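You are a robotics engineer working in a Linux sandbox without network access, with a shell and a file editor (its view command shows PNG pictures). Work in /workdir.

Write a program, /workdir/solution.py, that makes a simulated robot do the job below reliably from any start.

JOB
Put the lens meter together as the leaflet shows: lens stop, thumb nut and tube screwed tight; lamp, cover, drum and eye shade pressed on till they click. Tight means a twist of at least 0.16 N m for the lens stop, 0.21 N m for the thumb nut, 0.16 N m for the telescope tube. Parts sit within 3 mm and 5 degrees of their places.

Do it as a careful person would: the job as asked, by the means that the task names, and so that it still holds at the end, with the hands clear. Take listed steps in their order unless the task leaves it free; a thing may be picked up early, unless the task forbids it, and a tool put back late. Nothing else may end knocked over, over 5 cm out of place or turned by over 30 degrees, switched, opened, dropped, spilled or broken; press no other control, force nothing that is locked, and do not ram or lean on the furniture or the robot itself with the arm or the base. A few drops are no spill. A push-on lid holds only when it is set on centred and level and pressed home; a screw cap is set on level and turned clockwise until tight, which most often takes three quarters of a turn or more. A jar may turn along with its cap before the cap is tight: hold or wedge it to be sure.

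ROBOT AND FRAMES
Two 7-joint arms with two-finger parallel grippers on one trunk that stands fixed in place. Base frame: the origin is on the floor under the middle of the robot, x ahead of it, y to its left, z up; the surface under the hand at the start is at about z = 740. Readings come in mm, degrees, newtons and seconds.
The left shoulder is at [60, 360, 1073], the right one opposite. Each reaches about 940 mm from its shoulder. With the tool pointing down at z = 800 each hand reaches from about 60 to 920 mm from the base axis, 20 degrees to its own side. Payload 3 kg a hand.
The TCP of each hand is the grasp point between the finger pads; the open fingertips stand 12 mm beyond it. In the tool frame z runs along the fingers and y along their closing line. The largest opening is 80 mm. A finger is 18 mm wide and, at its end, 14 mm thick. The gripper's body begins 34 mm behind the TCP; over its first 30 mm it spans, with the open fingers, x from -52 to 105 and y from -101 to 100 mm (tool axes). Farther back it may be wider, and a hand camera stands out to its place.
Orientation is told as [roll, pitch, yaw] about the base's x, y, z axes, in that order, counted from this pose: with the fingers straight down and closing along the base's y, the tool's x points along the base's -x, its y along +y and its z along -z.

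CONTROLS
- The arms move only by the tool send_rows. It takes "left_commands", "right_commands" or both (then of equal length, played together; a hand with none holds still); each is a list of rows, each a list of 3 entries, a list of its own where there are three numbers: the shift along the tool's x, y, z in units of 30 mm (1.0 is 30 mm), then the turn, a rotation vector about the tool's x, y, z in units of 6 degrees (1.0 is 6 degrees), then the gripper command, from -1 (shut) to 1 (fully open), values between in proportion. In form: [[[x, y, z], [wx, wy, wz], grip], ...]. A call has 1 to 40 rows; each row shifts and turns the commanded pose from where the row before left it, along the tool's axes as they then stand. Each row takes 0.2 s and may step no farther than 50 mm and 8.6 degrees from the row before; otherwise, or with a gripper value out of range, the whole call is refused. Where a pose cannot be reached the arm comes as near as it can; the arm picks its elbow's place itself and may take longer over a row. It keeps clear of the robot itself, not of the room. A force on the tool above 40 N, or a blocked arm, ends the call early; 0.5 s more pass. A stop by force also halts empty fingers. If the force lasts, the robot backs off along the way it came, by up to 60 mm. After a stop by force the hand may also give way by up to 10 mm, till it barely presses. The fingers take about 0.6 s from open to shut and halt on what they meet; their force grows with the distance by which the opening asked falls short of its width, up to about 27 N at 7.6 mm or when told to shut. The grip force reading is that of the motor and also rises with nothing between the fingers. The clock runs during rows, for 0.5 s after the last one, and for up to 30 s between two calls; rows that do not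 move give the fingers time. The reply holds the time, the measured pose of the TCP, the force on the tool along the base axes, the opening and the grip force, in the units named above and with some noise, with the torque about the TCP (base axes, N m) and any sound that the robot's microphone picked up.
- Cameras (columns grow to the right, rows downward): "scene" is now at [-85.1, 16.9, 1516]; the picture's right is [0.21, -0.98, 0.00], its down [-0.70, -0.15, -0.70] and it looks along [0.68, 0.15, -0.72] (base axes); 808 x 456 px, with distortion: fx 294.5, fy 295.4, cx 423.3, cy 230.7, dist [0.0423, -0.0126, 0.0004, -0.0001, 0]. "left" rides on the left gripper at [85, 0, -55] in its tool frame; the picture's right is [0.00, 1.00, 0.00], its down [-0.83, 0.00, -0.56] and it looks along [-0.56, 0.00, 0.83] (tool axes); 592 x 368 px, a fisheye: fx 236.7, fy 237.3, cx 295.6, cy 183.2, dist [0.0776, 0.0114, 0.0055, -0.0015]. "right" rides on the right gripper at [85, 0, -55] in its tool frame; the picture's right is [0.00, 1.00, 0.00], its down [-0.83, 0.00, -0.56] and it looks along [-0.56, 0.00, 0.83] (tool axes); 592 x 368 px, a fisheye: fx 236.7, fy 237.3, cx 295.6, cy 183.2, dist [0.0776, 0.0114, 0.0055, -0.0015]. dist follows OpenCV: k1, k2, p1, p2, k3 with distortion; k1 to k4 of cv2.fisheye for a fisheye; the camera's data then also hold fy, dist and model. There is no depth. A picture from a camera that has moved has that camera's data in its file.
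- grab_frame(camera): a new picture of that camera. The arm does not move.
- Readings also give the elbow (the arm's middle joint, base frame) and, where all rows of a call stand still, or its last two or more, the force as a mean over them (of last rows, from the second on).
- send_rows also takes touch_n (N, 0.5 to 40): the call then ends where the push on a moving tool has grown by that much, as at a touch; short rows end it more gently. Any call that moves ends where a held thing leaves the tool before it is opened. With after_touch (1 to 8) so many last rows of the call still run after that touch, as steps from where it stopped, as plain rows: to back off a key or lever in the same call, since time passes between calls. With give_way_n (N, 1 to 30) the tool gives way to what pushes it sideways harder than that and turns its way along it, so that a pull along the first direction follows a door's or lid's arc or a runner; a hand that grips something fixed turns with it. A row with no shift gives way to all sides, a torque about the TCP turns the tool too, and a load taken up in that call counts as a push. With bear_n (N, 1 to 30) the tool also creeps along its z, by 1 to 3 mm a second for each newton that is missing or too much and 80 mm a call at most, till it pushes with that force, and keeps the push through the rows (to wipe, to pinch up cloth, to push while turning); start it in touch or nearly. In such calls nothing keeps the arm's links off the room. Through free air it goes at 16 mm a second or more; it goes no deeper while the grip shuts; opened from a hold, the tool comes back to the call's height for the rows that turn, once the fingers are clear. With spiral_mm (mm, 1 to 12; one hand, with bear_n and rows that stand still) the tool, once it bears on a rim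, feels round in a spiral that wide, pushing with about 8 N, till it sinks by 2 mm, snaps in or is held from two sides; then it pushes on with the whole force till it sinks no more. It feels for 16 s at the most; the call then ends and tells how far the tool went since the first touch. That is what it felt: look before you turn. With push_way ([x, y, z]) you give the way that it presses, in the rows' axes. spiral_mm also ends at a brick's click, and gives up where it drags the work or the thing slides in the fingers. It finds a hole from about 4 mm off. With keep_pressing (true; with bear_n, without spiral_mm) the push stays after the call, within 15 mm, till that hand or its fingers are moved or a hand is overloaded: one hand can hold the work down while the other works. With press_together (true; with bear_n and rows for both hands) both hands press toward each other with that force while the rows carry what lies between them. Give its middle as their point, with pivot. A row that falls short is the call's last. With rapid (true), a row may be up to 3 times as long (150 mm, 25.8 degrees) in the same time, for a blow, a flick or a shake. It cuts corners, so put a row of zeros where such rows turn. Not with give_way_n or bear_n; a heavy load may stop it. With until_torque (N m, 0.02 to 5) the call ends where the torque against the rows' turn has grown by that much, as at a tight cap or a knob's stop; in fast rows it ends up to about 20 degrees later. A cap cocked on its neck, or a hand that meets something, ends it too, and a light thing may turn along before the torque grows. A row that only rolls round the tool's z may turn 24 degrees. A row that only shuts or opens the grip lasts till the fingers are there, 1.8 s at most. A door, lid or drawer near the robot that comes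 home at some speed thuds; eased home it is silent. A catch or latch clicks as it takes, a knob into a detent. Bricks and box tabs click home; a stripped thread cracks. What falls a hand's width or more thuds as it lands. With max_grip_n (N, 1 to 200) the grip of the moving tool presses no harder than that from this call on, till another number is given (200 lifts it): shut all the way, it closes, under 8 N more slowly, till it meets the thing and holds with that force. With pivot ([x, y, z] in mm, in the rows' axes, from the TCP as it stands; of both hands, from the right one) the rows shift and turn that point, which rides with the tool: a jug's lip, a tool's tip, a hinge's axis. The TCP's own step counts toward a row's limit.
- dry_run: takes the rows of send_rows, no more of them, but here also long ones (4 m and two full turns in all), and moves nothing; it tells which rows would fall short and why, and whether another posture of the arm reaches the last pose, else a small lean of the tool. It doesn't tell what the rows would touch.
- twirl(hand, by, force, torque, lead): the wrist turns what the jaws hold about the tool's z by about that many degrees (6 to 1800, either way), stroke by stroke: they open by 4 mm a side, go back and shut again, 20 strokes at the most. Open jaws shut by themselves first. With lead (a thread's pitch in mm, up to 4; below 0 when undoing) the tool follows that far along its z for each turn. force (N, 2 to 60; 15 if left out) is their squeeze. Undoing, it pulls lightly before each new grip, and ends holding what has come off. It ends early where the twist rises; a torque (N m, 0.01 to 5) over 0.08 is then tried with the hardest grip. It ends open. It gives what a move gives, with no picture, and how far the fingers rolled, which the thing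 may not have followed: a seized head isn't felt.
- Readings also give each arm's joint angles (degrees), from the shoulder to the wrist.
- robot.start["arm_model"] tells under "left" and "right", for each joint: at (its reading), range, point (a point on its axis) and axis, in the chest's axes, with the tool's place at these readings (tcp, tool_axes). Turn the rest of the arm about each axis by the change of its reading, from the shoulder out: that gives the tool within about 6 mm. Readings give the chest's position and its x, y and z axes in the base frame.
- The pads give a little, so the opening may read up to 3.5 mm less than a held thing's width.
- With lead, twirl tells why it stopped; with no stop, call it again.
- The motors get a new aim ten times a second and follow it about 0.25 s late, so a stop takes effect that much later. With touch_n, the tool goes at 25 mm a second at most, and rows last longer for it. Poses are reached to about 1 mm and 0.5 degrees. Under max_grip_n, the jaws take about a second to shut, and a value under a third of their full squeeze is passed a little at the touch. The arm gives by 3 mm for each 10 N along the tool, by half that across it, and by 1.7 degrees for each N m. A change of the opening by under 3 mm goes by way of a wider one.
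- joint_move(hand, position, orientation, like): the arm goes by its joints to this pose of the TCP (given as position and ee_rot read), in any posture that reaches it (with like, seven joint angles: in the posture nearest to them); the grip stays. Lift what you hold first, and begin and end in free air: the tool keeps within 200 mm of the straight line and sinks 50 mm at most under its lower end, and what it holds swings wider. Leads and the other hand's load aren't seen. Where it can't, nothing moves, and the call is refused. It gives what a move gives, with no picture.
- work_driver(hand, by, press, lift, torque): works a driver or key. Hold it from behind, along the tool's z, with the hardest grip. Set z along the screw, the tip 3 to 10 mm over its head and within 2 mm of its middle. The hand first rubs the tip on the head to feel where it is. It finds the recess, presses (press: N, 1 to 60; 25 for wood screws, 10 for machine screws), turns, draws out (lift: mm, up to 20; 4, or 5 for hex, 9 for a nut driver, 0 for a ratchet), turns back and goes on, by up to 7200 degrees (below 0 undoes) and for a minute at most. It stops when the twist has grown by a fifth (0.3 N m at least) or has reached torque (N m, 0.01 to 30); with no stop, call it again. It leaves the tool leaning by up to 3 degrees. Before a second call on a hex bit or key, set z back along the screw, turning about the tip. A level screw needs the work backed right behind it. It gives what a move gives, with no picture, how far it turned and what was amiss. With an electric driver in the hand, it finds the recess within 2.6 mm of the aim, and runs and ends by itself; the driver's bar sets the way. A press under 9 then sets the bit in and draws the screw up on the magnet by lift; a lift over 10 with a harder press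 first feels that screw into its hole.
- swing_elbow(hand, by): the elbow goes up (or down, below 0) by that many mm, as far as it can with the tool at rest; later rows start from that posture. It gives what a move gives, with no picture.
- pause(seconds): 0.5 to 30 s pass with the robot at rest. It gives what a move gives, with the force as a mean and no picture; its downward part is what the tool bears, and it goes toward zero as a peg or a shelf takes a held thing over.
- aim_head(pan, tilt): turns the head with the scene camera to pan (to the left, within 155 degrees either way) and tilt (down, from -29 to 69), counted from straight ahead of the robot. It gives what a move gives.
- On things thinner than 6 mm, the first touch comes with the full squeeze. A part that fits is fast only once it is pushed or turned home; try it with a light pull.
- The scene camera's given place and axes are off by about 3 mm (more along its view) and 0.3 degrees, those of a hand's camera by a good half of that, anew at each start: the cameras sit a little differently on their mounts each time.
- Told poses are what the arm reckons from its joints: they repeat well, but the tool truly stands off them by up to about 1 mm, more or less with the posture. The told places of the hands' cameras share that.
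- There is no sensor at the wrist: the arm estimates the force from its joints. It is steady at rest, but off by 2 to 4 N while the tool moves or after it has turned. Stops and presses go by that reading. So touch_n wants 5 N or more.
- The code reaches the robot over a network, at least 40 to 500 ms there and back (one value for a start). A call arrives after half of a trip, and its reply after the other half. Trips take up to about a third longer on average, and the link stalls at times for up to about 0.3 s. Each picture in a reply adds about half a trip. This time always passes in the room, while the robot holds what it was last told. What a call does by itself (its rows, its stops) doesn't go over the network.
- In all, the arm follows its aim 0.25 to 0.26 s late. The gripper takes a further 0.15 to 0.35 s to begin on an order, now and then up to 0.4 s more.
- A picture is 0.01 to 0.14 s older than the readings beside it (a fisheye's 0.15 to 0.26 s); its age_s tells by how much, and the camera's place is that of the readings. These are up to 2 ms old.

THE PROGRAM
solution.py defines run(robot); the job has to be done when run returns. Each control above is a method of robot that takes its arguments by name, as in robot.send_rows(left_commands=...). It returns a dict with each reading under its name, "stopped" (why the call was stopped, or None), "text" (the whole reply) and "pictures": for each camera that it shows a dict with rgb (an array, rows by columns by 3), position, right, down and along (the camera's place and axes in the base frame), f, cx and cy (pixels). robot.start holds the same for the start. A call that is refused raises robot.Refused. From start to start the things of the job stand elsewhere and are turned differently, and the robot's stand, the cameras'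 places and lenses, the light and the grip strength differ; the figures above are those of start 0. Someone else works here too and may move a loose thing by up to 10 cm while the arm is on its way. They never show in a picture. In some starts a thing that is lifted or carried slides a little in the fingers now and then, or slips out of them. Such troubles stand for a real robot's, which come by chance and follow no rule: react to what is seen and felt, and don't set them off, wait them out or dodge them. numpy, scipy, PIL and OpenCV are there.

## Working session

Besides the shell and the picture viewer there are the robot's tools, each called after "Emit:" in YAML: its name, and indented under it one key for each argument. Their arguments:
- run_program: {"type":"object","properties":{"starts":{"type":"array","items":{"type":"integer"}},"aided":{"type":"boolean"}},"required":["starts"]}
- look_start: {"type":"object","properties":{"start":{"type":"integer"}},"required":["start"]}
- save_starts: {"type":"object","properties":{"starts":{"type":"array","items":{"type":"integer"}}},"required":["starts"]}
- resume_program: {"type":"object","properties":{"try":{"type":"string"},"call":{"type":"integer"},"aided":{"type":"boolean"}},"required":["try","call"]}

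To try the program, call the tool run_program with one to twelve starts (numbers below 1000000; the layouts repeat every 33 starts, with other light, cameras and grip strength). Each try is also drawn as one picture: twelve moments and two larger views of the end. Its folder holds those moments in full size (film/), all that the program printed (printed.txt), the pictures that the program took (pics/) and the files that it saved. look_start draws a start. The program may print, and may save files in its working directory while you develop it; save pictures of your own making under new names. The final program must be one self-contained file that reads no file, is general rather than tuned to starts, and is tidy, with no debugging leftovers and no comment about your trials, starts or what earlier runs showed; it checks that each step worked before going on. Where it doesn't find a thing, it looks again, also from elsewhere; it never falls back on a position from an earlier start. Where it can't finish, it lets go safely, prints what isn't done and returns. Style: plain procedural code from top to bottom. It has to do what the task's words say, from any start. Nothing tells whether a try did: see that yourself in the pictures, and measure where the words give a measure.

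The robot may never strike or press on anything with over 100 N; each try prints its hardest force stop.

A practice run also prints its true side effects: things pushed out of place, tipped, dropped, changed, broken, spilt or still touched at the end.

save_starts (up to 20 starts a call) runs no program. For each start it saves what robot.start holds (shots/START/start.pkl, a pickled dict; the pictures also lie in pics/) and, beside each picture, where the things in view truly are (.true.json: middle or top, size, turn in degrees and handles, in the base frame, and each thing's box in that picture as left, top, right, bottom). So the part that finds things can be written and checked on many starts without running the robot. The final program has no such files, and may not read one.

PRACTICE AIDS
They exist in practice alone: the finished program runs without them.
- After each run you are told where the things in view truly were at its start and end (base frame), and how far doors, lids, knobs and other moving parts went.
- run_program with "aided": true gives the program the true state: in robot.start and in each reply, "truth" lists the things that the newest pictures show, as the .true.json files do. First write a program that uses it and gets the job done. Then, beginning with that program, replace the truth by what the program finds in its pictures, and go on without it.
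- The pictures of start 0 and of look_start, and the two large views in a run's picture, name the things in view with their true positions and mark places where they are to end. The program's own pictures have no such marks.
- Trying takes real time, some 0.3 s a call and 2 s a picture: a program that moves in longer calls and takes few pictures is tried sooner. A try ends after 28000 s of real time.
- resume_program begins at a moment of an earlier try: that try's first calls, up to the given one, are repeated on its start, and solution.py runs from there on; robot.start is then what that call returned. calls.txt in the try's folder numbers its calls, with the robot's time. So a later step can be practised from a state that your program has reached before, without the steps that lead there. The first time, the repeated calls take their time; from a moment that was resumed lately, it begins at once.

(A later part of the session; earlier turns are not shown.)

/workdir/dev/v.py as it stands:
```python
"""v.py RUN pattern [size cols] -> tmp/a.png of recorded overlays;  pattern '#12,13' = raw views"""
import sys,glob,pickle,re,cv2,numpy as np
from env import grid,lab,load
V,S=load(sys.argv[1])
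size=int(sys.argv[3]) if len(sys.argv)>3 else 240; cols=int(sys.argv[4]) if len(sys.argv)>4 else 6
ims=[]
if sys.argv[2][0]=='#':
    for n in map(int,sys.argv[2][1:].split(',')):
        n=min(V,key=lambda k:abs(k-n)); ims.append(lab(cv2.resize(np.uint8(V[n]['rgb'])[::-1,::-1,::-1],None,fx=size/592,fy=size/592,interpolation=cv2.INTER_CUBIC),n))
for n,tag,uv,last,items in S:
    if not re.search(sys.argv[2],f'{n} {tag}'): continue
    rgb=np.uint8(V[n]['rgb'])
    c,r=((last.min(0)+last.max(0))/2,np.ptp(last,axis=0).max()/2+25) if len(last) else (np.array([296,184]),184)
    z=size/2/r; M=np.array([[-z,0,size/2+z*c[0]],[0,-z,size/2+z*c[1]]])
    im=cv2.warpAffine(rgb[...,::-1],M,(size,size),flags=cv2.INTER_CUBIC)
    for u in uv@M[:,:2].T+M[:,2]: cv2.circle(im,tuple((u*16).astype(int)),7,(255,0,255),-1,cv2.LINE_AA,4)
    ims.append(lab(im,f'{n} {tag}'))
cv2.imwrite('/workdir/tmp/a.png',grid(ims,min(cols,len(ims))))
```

```bash
cd /workdir && wc -l src/* && cat src/h_job.py
```

```text
  183 src/a_model.py
  233 src/b_fit.py
  371 src/c_find.py
  176 src/d_room.py
  214 src/e_move.py
  241 src/f_plan.py
  203 src/g_survey.py
  411 src/h_job.py
 2032 total
# ---------------------------------------------------------------- picking up and laying down


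def pick(part, move):
    """Find a part exactly, from above and from close by, and take hold of it."""
    hand, kind, width = move["hand"], part["kind"], move["width"]
    screens, above = standing(but=part), shift(z=100) @ move["from"] @ move["onset"]
    take_turn(hand)
    travel(hand, above, 80 if sunk(relief()[-1], [above], fingers(80))[0] < -10 else move["opening"])
    forget(part)
    views = [look(hand)]
    score, pose = refined(views, kind, move["from"], screens)
    note("  above", round(score, 2), (pose - move["from"])[:2, 3])  #dbg
    show(views[-1], kind + " above", [(SHAPES[kind], pose)])  #dbg
    if presence(views[-1], kind, pose, screens) < 0.38:
        raise Setback(f"the {kind} is not where it was")
    NOW["opening"][hand] = move["opening"]
    clear = carry(pose, corners(kind))[:, 2].max() + 18 - (pose @ move["onset"])[2, 3]
    glide(hand, shift(z=clear) @ pose @ move["onset"])
    views.append(look(hand))
    slack = [3, 3, 0.05, 0, 0, 0 if even(kind, pose) else 5]
    old = pose  #dbg
    pose = fit(SHAPES[kind], pose, views, slack, (4, 3, 2, 1.5), screens=screens)[0]
    note("  near", round(presence(views[-1], kind, pose, screens), 2), (pose - old)[:2, 3])  #dbg
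    show(views[-1], kind + " near", [(SHAPES[kind], pose)])  #dbg
    if presence(views[-1], kind, pose, screens) < 0.3:
        raise Setback(f"the {kind} is not where it was")
    glide(hand, shift(z=clear - 2) @ pose @ move["onset"])
    if push(hand, clear - 2, 9, 4) and tool(hand)[2, 3] > (pose @ move["onset"])[2, 3] + 2:
        NOW["failed"][hand].append(tool(hand))
        raise Setback(f"the hand met something on its way to the {kind}")
    set_fingers(hand, 0, max_grip_n=200)
    off, felt = inverse(tool(hand)) @ pose @ move["onset"], float(reading(hand, "gripper_width"))
    note("  width", felt, "off", off[:3, 3], turn_of(off))  #dbg
    slanted = move["opening"] > width + 9
    if not -5.5 < felt - width < (7 if slanted else 2):
        NOW["failed"][hand].append(tool(hand))
        set_fingers(hand, max(felt, width) + 8)
        raise Setback(f"the fingers did not shut on the {kind} as meant")
    off = shift(off[0, 3], 0, off[2, 3]) @ turn(y=turn_of(off)[1])
    NOW["load"] = {"kind": kind, "width": felt, "held": off @ inverse(move["grip"])}
    if slanted:
        rise(hand, 12)
        view, helds = look(hand), off @ inverse(way(move["grip"], move["onset"], np.linspace(0, 1, 13)))
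        scores = [evidence([view], kind, view["tool"] @ held, []) - 0.004 * i for i, held in enumerate(helds)]
        NOW["load"]["held"] = helds[np.argmax(scores)]
        note("  slant", np.array(scores))  #dbg
    show(look(hand), kind + " held", [(SHAPES[kind], tool(hand) @ NOW["load"]["held"])])  #dbg


def let_go(hand):
    NOW["load"] = None
    relax(hand)
    set_fingers(hand, reading(hand, "gripper_width") + 8)


def lay_down(hand, pose):
    """Lower the held part onto the bench at the pose, and leave it there."""
    kind = NOW["load"]["kind"]
    travel(hand, shift(z=14) @ pose @ inverse(NOW["load"]["held"]))
    push(hand, 14.3, 6)
    let_go(hand)
    NOW["loose"].append({"kind": kind, "pose": pose})
    rise(hand, 50)


def set_aside(hand):
    """Lay the held part on a free spot of the mat, the same way up as it is held."""
    kind, held, maps = NOW["load"]["kind"], NOW["load"]["held"], relief()
    spots = free_spots(kind, maps, MAT_LINES, 3) + free_spots(kind, maps, [-136], 2)
    poses = spread_over(kind, nearest_rest(kind, tool(hand) @ held), spots).reshape(-1, 4, 4)
    costs = trouble(hand, maps, poses @ inverse(held), NOW["load"]["width"] + 8) + np.linspace(0, 5, len(poses))
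    if not np.isfinite(costs).any():
        raise Setback(f"there is no room to lay the {kind} down")
    lay_down(hand, poses[costs.argmin()])


# ---------------------------------------------------------------- putting in place


def check_hold(view):
    """See how the part sits in the fingers, and allow for it if it has slid down."""
    load, at = NOW["load"], view["tool"]
    kind, expected = load["kind"], at @ load["held"]
    ray = unit(carry(load["held"], middle(kind)) - NOW["mount"][view["name"]][:3, 3])
    if at[2, :3] @ ray > -0.87:
        slides = np.arange(0, 10.1, 0.5)
        scores = np.array([evidence([view], kind, shift(z=-slide) @ expected, []) for slide in slides])
        if scores.max() > scores[:2].max() + 0.1:
            expected = shift(z=-slides[scores.argmax()]) @ expected
            note("  SLID", slides[scores.argmax()], scores[0].round(2), scores.max().round(2))  #dbg
    frame = at @ turn(y=np.degrees(np.arctan2(ray[0], ray[2])))
    slack = [2, 0.3, 0.05, 0, 0 if kind in ROUND else 0.5, 0]
    pose = fit(SHAPES[kind], expected, [view], slack, (5, 3, 2, 1.5, 1.5), frame)[0]
    change = inverse(at) @ pose @ inverse(load["held"])  #dbg
    note("  in hand", round(presence(view, kind, pose, []), 2), change[:3, 3], turn_of(change)[1].round(1), view["width"])  #dbg
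    show(view, kind + " hold", [(SHAPES[kind], pose)])  #dbg
    if np.any(np.greater(apart(pose, expected), (2.5, 3))) or presence(view, kind, pose, []) < 0.27:
        raise Setback(f"the {kind} sits askew in the fingers")
    load["held"] = inverse(at) @ pose


def sight_base(view, screens, point):
    """Correct the base's pose by a close view, most exactly at a point of it."""
    frame, start = NOW["base"] @ shift(*point), NOW["base"]
    for reach in (0, 12, 30):
        if reach:
            start = refined([view], "base", NOW["base"], screens, reach)[1]
        start = shift(z=TABLE_Z - start[2, 3]) @ start
        pose, share = fit(solids_of("base"), start, [view], [3, 3, 1, 0.1, 0.1, 2], (6, 4, 3, 2, 1.5), frame, screens)
        change = inverse(frame) @ pose @ inverse(NOW["base"]) @ frame  #dbg
        note("  base", round(share, 2), change[:3, 3], turn_of(change))  #dbg
        show(view, "base", [*screens, (solids_of("base"), pose)])  #dbg
        if share > 0.5 - reach / 400:
            NOW["base"] = shift(*carry(pose, point)) @ turn(z=yaw_of(pose)) @ shift(*np.negative(point))
            return
    raise Setback("the base is not where it was")


def clicked():
    return NOW["heard"].rfind("snap") > NOW["heard"].rfind("pop")


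def insert(hand, kind, goal):
    """Push the held part down till the tool is at the goal, feeling for the way; tell whether it got there."""
    NOW["heard"] = ""
    snaps = kind in PRESSED and kind not in LET_GO
    beyond = 7 if snaps or kind in THREADS else 0 if kind in LET_GO else 3
    push(hand, tool(hand)[2, 3] - goal[2, 3] + beyond, 7)
    note("  down", (tool(hand) - goal)[:3, 3], reading(hand, "wrist_force"), NOW["heard"])  #dbg
    if tool(hand)[2, 3] > goal[2, 3] + (0 if kind == "tube" else 5 if snaps else 2.4) and not clicked():
        play(hand, [NOW["aim"][hand]] * 5, bear_n=8, spiral_mm=3, push_way=(-goal[2, :3]).tolist())
        relax(hand)
        note("  spiral", (tool(hand) - goal)[:3, 3])  #dbg
    if snaps and not clicked() and tool(hand)[2, 3] < goal[2, 3] + 5:
        push(hand, 10, 16, 1.2)
        note("  press", (tool(hand) - goal)[:3, 3])  #dbg
    return clicked() or tool(hand)[2, 3] < goal[2, 3] + 2.7


def put(move, seat, entry):
    """Carry the held part over its seat, set it in and let go."""
    hand, load = move["hand"], NOW["load"]
    kind, seated = load["kind"], inverse(NOW["base"]) @ move["to"]
    clear = entry - seated[2, 3]
    travel(hand, shift(z=clear + 12) @ move["to"] @ inverse(load["held"]))
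    for twitch in (0, 1, -1):
        view = look(hand)
        check_hold(view)
        sight_base(view, [(SHAPES[kind], view["tool"] @ load["held"])], (*seat[:2], entry))
        goal = NOW["base"] @ seated @ turn(z=0.6 * twitch) @ inverse(load["held"])
        glide(hand, shift(z=clear + 2.5) @ goal)
        if insert(hand, kind, goal):
            NOW["placed"] = shift(z=-LET_GO.get(kind, 0)) @ seated
            let_go(hand)
            rise(hand, 40)
            return
        rise(hand, goal[2, 3] + clear + 12 - tool(hand)[2, 3])
        glide(hand, shift(z=clear + 12) @ goal)
    NOW["failed"][hand].append(goal)
    raise Setback(f"the {kind} did not go home")


def tamp(kind, seated, force):
    """Press on a part that sits on the meter with the fingertips; give how far it then stands over its seat."""
    leans = np.repeat(np.arange(-48, 49, 8), 4)
    tips = np.array([shift(z=corners(kind)[:, 2].max()) @ turn(z=90 * i) @ turn(y=lean) @ DOWN
                     @ shift(9 * np.sign(lean), 0, -12) for i, lean in enumerate(leans)])
    poses, opening = like_poses(kind, NOW["base"] @ seated), STRADDLE.get(kind, 2)
    costs = holds(relief(), poses[None], tips, np.full(len(tips), opening))[:, :, 0] + abs(leans[:, None]) / 13
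    costs[int(NOW["hand"] == "left")] += 2
    if costs.min() == np.inf:
        raise Setback(f"there is no room to press on the {kind}")
    side, tip, pose = np.unravel_index(costs.argmin(), costs.shape)
    hand, goal = HANDS[side], poses[pose] @ tips[tip]
    take_turn(hand)
    travel(hand, shift(z=40) @ goal, opening)
    push(hand, 44 + 0.3 * force, force)
    relax(hand)
    gap = tool(hand)[2, 3] - goal[2, 3]
    note("  tamp", (tool(hand) - goal)[:3, 3])  #dbg
    rise(hand, 35)
    return gap


# ---------------------------------------------------------------- screwing tight


def stroke_room(kind, seat):
    """The hand that best turns a part on its seat: its pose there in mid stroke, half the stroke, its opening."""
    pose = NOW["base"] @ shift(*seat)
    choices = grips(kind, pose, pose, seats=True)
    costs = holds(relief(), like_poses(kind, pose)[None], choices["grip"], choices["width"] + 8)[:, :, 0]
    counts = np.arange(2, 18)
    costs = np.array([np.max([np.roll(costs, -i, 2) for i in range(count + 1)], 0) + 30 / count for count in counts])
    costs += 2 * choices["cost"][:, None]
    costs[:, int(NOW["hand"] == "left")] += 2
    if costs.min() == np.inf:
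        raise Setback(f"there is no room to turn the {kind}")
    count, hand, grip, first = np.unravel_index(costs.argmin(), costs.shape)
    half = 5 * counts[count]
    note("  strokes", HANDS[hand], half, "lean", np.degrees(np.arcsin(choices["grip"][grip][2, 0])).round(), "cost", costs.min().round(1))  #dbg
    return HANDS[hand], turn(z=10 * first + half) @ choices["grip"][grip], half, choices["width"][grip] + 8


def swing(hand, grip, axis, yaw, height, step=20):
    """Turn the tool about a vertical axis, in steps, to a yaw and a height counted from a grip."""
    start = wrapped(yaw_of(NOW["aim"][hand]) - yaw_of(grip)), NOW["aim"][hand][2, 3] - grip[2, 3]
    stages = np.linspace(start, (yaw, height), int(abs(yaw - start[0]) / step) + 2)[1:]
    poses = [shift(z=z) @ spun(grip, axis, angle) for angle, z in stages]
    play(hand, poses + poses[-1:], rapid=True)


def twist(hand, count):
    """The torque about the vertical, as a mean of so many readings."""
    torques = [reading(hand, "wrist_torque")[2]]
    for _ in range(count - 1):
        call("pause", seconds=0.5)
        torques.append(reading(hand, "wrist_torque")[2])
    return np.mean(torques)


def tighten(hand, grip, axis, half, height, opening, need):
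    """Turn on in small steps with the hardest grip.

    Give the twist that the part surely stands up to, and whether it stood still while its corners
    forced the fingers apart, which takes a twist in proportion to their squeeze.
    """
    yaws = np.arange(min(half, 24), -min(half, 24) - 1, -3)
    swing(hand, grip, axis, yaws[0], height)
    slack = twist(hand, 3)
    set_fingers(hand, 0, max_grip_n=200)
    squeeze, widths = reading(hand, "grip_force"), []
    twists = []  #dbg
    for yaw in yaws[1:]:
        swing(hand, grip, axis, yaw, height)
        widths.append(reading(hand, "gripper_width"))
        twists.append(twist(hand, 1) - slack)  #dbg
        stands = widths[-1] > min(widths) + 0.55
        if stands or twist(hand, 1) - slack > 2.8 * need:
            break
    wound_up = twist(hand, 4)
    set_fingers(hand, opening)
    felt = wound_up - twist(hand, 4)
    note("  tighten", round(felt, 2), len(twists), round(max(twists), 2), round(widths[-1] - min(widths), 1))  #dbg
    note("     ", np.array(twists), np.array(widths), quiet=True)  #dbg
    return max(felt - TWIST_NOISE, stands * TWIST_PER_NEWTON * squeeze), stands


def screw(kind, seat):
    """Run a part down its thread with a light grip, and tighten it; tell whether it is tight.

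    Brisk strokes twist harder than slow ones. So a part that stands still before it is surely
    tight gets brisk strokes with a firm grip, and has to stand still after them too.
    """
    hand, hold, half, opening = stroke_room(kind, seat)
    need, turns, light, firm = THREADS[kind]
    height, left, stood = LET_GO[kind], 360 * turns + 30, False
    take_turn(hand)
    travel(hand, NOW["base"] @ shift(*seat) @ shift(z=45) @ hold, opening)
    for _ in range(8):
        sight_base(look(hand), [(SHAPES[kind], NOW["base"] @ shift(*seat) @ shift(z=height))], seat)
        grip, axis = NOW["base"] @ shift(*seat) @ hold, carry(NOW["base"], seat)
        glide(hand, shift(z=40) @ grip)
        glide(hand, shift(z=height) @ grip)
        count = int(np.ceil(left / 2 / half))
        for stroke in [left / count] * count:
            swing(hand, grip, axis, stroke / 2, height)
            set_fingers(hand, 0, max_grip_n=firm if stood else light)
            height = max(0, height - LET_GO[kind] / turns * stroke / 360)
            swing(hand, grip, axis, -stroke / 2, height - 0.6, 24 if stood else 15)
            set_fingers(hand, opening, max_grip_n=200)
        sure, stands = tighten(hand, grip, axis, half, height, opening, need)
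        rise(hand, 45)
        if sure > need or (stood and stands):
            return True
        left, stood = 600 if stands else 240, stood or stands
    return False


# ---------------------------------------------------------------- the job


def on_seat(kind, pose):
    """Whether the hand that has just let go of a part sees it at this pose on the meter."""
    view, screens = look(NOW["hand"]), [(solids_of("base"), NOW["base"])]
    moves = spread(0.7, 3, np.arange(-3, 12.1, 0.5))
    scores, share = match(view, kind, NOW["base"] @ pose, screens, moves)
    note("  seated", round(scores.max(), 2), round(scores[moves[:, 2] < 3].max(), 2), round(share, 2), moves[scores.argmax()])  #dbg
    show(view, kind + " done", [*screens, (SHAPES[kind], NOW["base"] @ pose)])  #dbg
    return scores[moves[:, 2] < 3].max() > max(0.3, scores.max() - 0.04)


def make_sure(kind, seated):
    """See, or else feel, that a part is home; one that is not is to be looked for and taken up again."""
    if on_seat(kind, seated) and (clicked() or kind not in PRESSED):
        return
    for force in (14, 22, 30) if kind in PRESSED else (9, 9):
        gap = tamp(kind, seated, force)
        if clicked() if kind in PRESSED else abs(gap) < 3:
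            return
        if gap < -3:
            break
    if kind in THREADS and gap > 0:
        NOW["undone"].append(f"the {kind} stands {gap:.0f} mm over its seat")
        return
    NOW["placed"] = None
    NOW["traces"].insert(0, (kind, carry(NOW["base"] @ seated, (0, 0, corners(kind)[:, 2].max()))))
    raise Setback(f"the {kind} is not home")


def next_move(kind, seat):
    """The part of a kind that is easiest to bring to the seat, or else a neighbour in its way, and its move."""
    parts = [part for part in NOW["loose"] if part["kind"] == kind]
    if not parts:
        raise Setback(f"no {kind} is in sight")
    options = [option for option in [(part, plan(part, seat)) for part in parts] if option[1]]
    if options:
        return min(options, key=lambda option: cost_of(option[1]))
    for other in sorted(NOW["loose"], key=lambda other: apart(other["pose"], parts[0]["pose"])[0]):
        if other["kind"] != kind and apart(other["pose"], parts[0]["pose"])[0] < 110:
            move = plan(other, next(step[1] for step in STEPS if step[0] == other["kind"]), due=False)
            if move:
                return other, move
    raise Setback(f"no hand can take the {kind} to its place")


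def bring(kind, seat, entry):
    """Get a part of the kind onto its seat."""
    for part in [part for part in NOW["loose"] if part["kind"] == kind and kind not in PRESSED]:
        off = inverse(NOW["base"] @ shift(*seat)) @ like_poses(kind, part["pose"])
        if any(np.all(np.less(apart(pose, np.eye(4)), (2.5, 6))) for pose in off):
            forget(part)
            NOW["placed"] = shift(*seat)
            return
    for _ in range(5):
        part, move = next_move(kind, seat)
        note_route(part["kind"], move)  #dbg
        pick(part, move)
        if move["seats"]:
            put(move, seat, entry)
            return
        lay_down(move["hand"], move["to"])
    raise Setback(f"no grip was found that takes the {kind} to its place")


def fit_part(kind, seat, entry):
    if NOW["placed"] is None:
        bring(kind, seat, entry)
    tight = kind not in THREADS or screw(kind, seat)
    make_sure(kind, NOW["placed"])
    if not tight:
        NOW["undone"].append(f"the {kind} is not felt to be tight")
    NOW["fitted"].append((kind, seat))
    NOW.update(placed=None, traces=[], failed={hand: [] for hand in HANDS})


def recover():
    """Lay down what the hand still holds, and get it clear."""
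    hand = NOW["hand"]
    for _ in range(3):
        with contextlib.suppress(Setback):
            call("pause", seconds=1)
            width = float(reading(hand, "gripper_width"))
            if NOW["load"] and width > 2:
                NOW["load"]["width"] = width
                set_aside(hand)
                return
            if NOW["opening"][hand] == 0 and width > 2:
                let_go(hand)
            NOW["load"] = None
            rise(hand, 50)
            return
    NOW["load"] = None
    push(hand, tool(hand)[2, 3] - TABLE_Z - 14, 7, 4)
    let_go(hand)
    rise(hand, 50)


def assemble():
    for kind, seat, entry in STEPS[len(NOW["fitted"]):]:
        checkpoint(kind)  #dbg
        for attempt in range(7):
            try:
                if attempt:
                    checkpoint("stock")  #dbg
                    take_stock(overview())
                fit_part(kind, seat, entry)
                break
            except Setback as setback:
                print(f"Setback: {setback}.")
                note("SETBACK", DEV["n"], setback)  #dbg
                recover()
        else:
            raise Setback(f"the {kind} could not be fitted")


def run(robot):
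    try:
        if not resumed(robot):  #dbg
            survey(wake(robot))
        assemble()
    except Setback as setback:
        print(f"Stopped: {setback}.")
    for hand in HANDS if NOW["mat"] is not None else ():
        with contextlib.suppress(Setback):
            park(hand)
    missing = [f"the {kind} is not fitted" for kind, _, _ in STEPS[len(NOW["fitted"]):]]
    print("Not done: " + "; ".join(NOW["undone"] + missing) + "." if NOW["undone"] + missing else "All done.")
    note("RESULT", NOW["undone"], len(missing))  #dbg
    final_look()  #dbg
```

```bash
cd /workdir && sed -n 110,170p runs/024_start91/log.txt; cd dev && OMP_NUM_THREADS=1 python v.py 024_start91 'pin (done|hold)' 300 3
```

```text
  near 0.89 [0.13 0.  ]
  width 15.2 off [-0.55 -0.37 -0.21] [ 0.3  -0.2   0.12]
  in hand 0.83 [0.1  0.03 0.14] -0.0 15.2
  base 0.77 [ 0.05 -0.42 -0.16] [ 0.14 -0.03  0.03]
  down [0.12 0.41 0.13] [0.3 0.3 5. ]  
  seated 0.75 0.75 0.94 [-0.7  0.   1.5]
pin #324 t=625.1 left pitch 0->-0 yaw -20->-10 w10 cost 0.3  
  above 0.76 [0.12 0.36]
  near 0.74 [0.09 0.08]
  width 8.8 off [ 0.02 -0.07  0.4 ] [-0.1  0.1  0.2]
    #336 the held thing left the tool; the commanded pose is now the measured one 
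SETBACK 336 the pin slipped
found base 0.7 [725. -11. 771.] 
     lead 0.64 pin [591.22 -52.14 744.89]
     lead 0.47 pin [590.45 -51.11 748.53]
     lead 0.37 pin [588.67 -49.47 757.07]
  inspect [591.22 -52.14 744.89] 356
     maybe pin 0.73 [560.  18. 757.] 
     maybe pin 0.72 [560.  18. 757.] 
found pin 0.66 [591. -52. 745.] up [-1.  0.  0.]
missing []
pin #367 t=745.9 left pitch 0->0 yaw 0->0 w10 cost 0.4  
  above 0.79 [ 0.53 -0.01]
  near 0.72 [-0.01  0.17]
  width 8.8 off [ 0.65  0.33 -0.1 ] [-0.2 -0.1 -0.1]
  in hand 0.46 [-0.23  0.07 -0.31] 0.0 8.8
  base 0.77 [-0.28 -0.51  0.35] [ 0.15 -0.08 -0.15]
  down [ 0.76 -0.05 -0.37] [1.2 0.5 3.6]  
  seated 0.57 0.57 0.64 [ 0.  -0.7 -1. ]
pin #385 t=804.7 left pitch 16->16 yaw 3->180 w10.0 cost 13.5  VIA [ 559.89 -131.7 ]
  above 0.78 [-0.18 -0.06]
  near 0.5 [-0.06  0.84]
  width 8.4 off [0.54 0.22 0.04] [-0.13 -0.   -0.09]
pin #402 t=867.1 left pitch -66->24 yaw 180->-30 w10 cost 7.8  
  above 0.77 [-0.49 -0.65]
  near 0.69 [-0.26  0.25]
  width 8.2 off [-0.22  0.18  0.26] [0.21 0.1  0.04]
  SLID 2.0 0.09 0.28
  in hand 0.5 [ 0.76 -0.64  1.76] 0.0 8.2
  base 0.67 [-0.07  0.56 -0.41] [ 0.29 -0.04  0.  ]
  down [ 0.42 -0.03 -0.56] [-0.5 -0.6  3. ]  
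  seated 0.5 0.5 0.6 [ 0.7  0.  -1.5]
pin #422 t=928.2 right pitch 0->-0 yaw 125->-0 w10 cost 25.5 SLANT [-31.  -7.  24.] VIA [ 704.34 -341.3 ]
  above 0.73 [-1.33  1.99]
  near 0.62 [-0.24 -0.08]
  width 8.6 off [0.41 0.5  1.33] [-0.1   0.31 -0.07]
  slant [0.13 0.14 0.08 0.09 0.12 0.13 0.1  0.08 0.08 0.09 0.11 0.08 0.05]
    #438 touch; line 
pin #441 t=997.5 right pitch -0->-0 yaw -0->-0 w10 cost 0.2  
  above 0.78 [-0.69 -1.1 ]
  near 0.69 [-0.05  0.39]
  width 8.8 off [ 0.  -0.1  0.1] [-0. -0. -0.]
  in hand 0.45 [-0.19  0.05 -0.27] 0.0 8.8
  base 0.8 [-0.41 -0.21 -0.06] [ 0.19 -0.13 -0.04]
  down [ 0.71  0.23 -2.34] [-0.2  1.2  1.6]  
  seated 0.59 0.59 0.64 [ 0.7  0.  -2.5]
bridge #460 t=1026.1 right pitch 0->-0 yaw -12->-0 w32 cost 2.1  
  above 0.88 [-0.93  0.89]
  near 0.76 [-0.14  0.11]
  width 31.6 off [ 0.13  0.04 -0.15] [0.2  0.2  0.15]
  in hand 0.49 [0.02 0.05 0.06] -0.8 31.6
```

View /workdir/tmp/a.png

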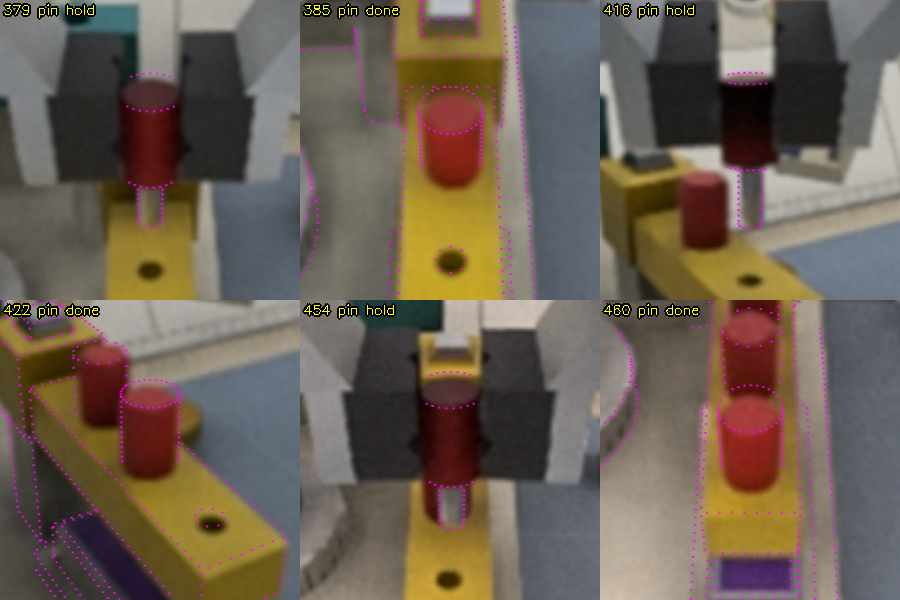

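```bash
cd /workdir && ls runs/024_start91/film runs/024_start83/film; cd dev && OMP_NUM_THREADS=1 python v.py 024_start83 'pin (done|hold)' 300 3; cp ../tmp/a.png ../tmp/b.png;  OMP_NUM_THREADS=1 python v.py 024_start91 '#9999' 1184 1
```

```text
runs/024_start83/film:
00_0s.png
01_57s.png
02_96s.png
03_122s.png
04_187s.png
05_269s.png
06_372s.png
07_517s.png
08_759s.png
09_889s.png
10_1042s.png
11_1184s.png

runs/024_start91/film:
00_0s.png
01_60s.png
02_113s.png
03_162s.png
04_237s.png
05_335s.png
06_513s.png
07_731s.png
08_954s.png
09_1115s.png
10_1374s.png
11_1548s.png
```

View /workdir/runs/024_start91/film.png

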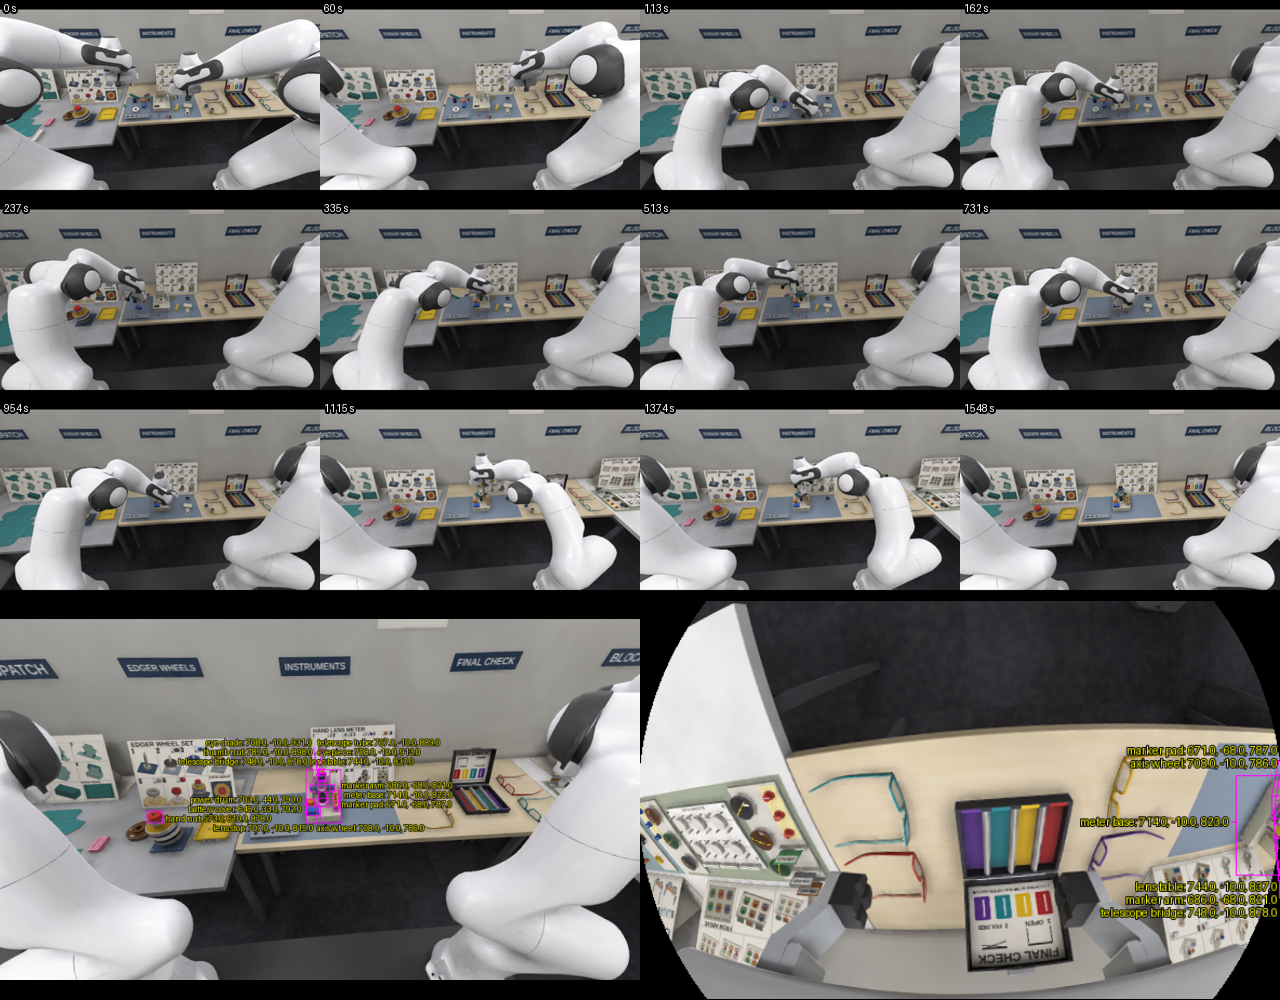

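View /workdir/tmp/b.png

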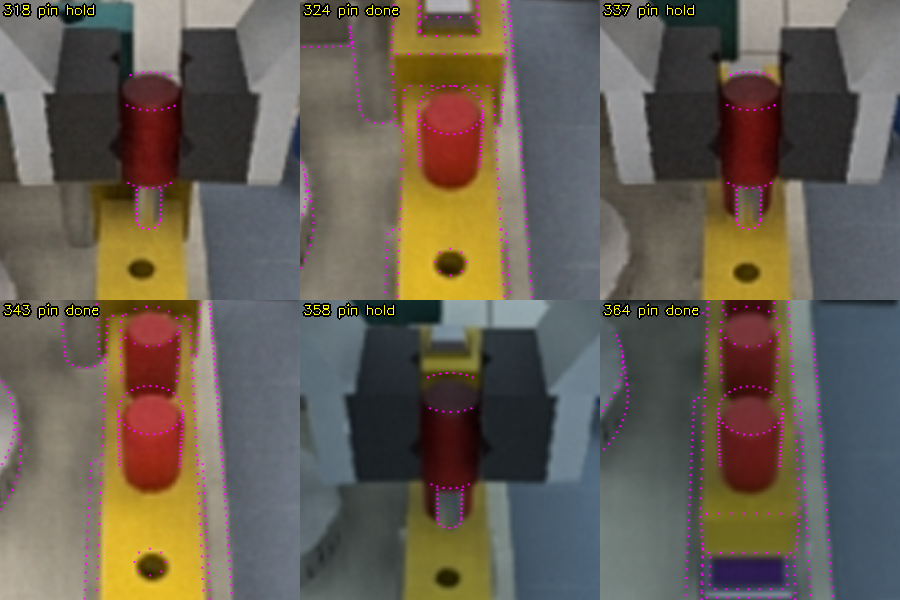

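```bash
cd /workdir/dev && OMP_NUM_THREADS=1 python v.py 024_start91 '#9999,690,675' 900 2; tail -5 ../runs/024_start91/log.txt
```

```text
  seated 0.76 0.76 0.92 [0.7 0.  1. ]
    #702 touch; line {'heard': 'snap'}
  tamp [ 0.17 -0.18  0.51]
RESULT [] 0
END real 2106 cpu 258 clock 1547.5 calls 712 pics 124
```

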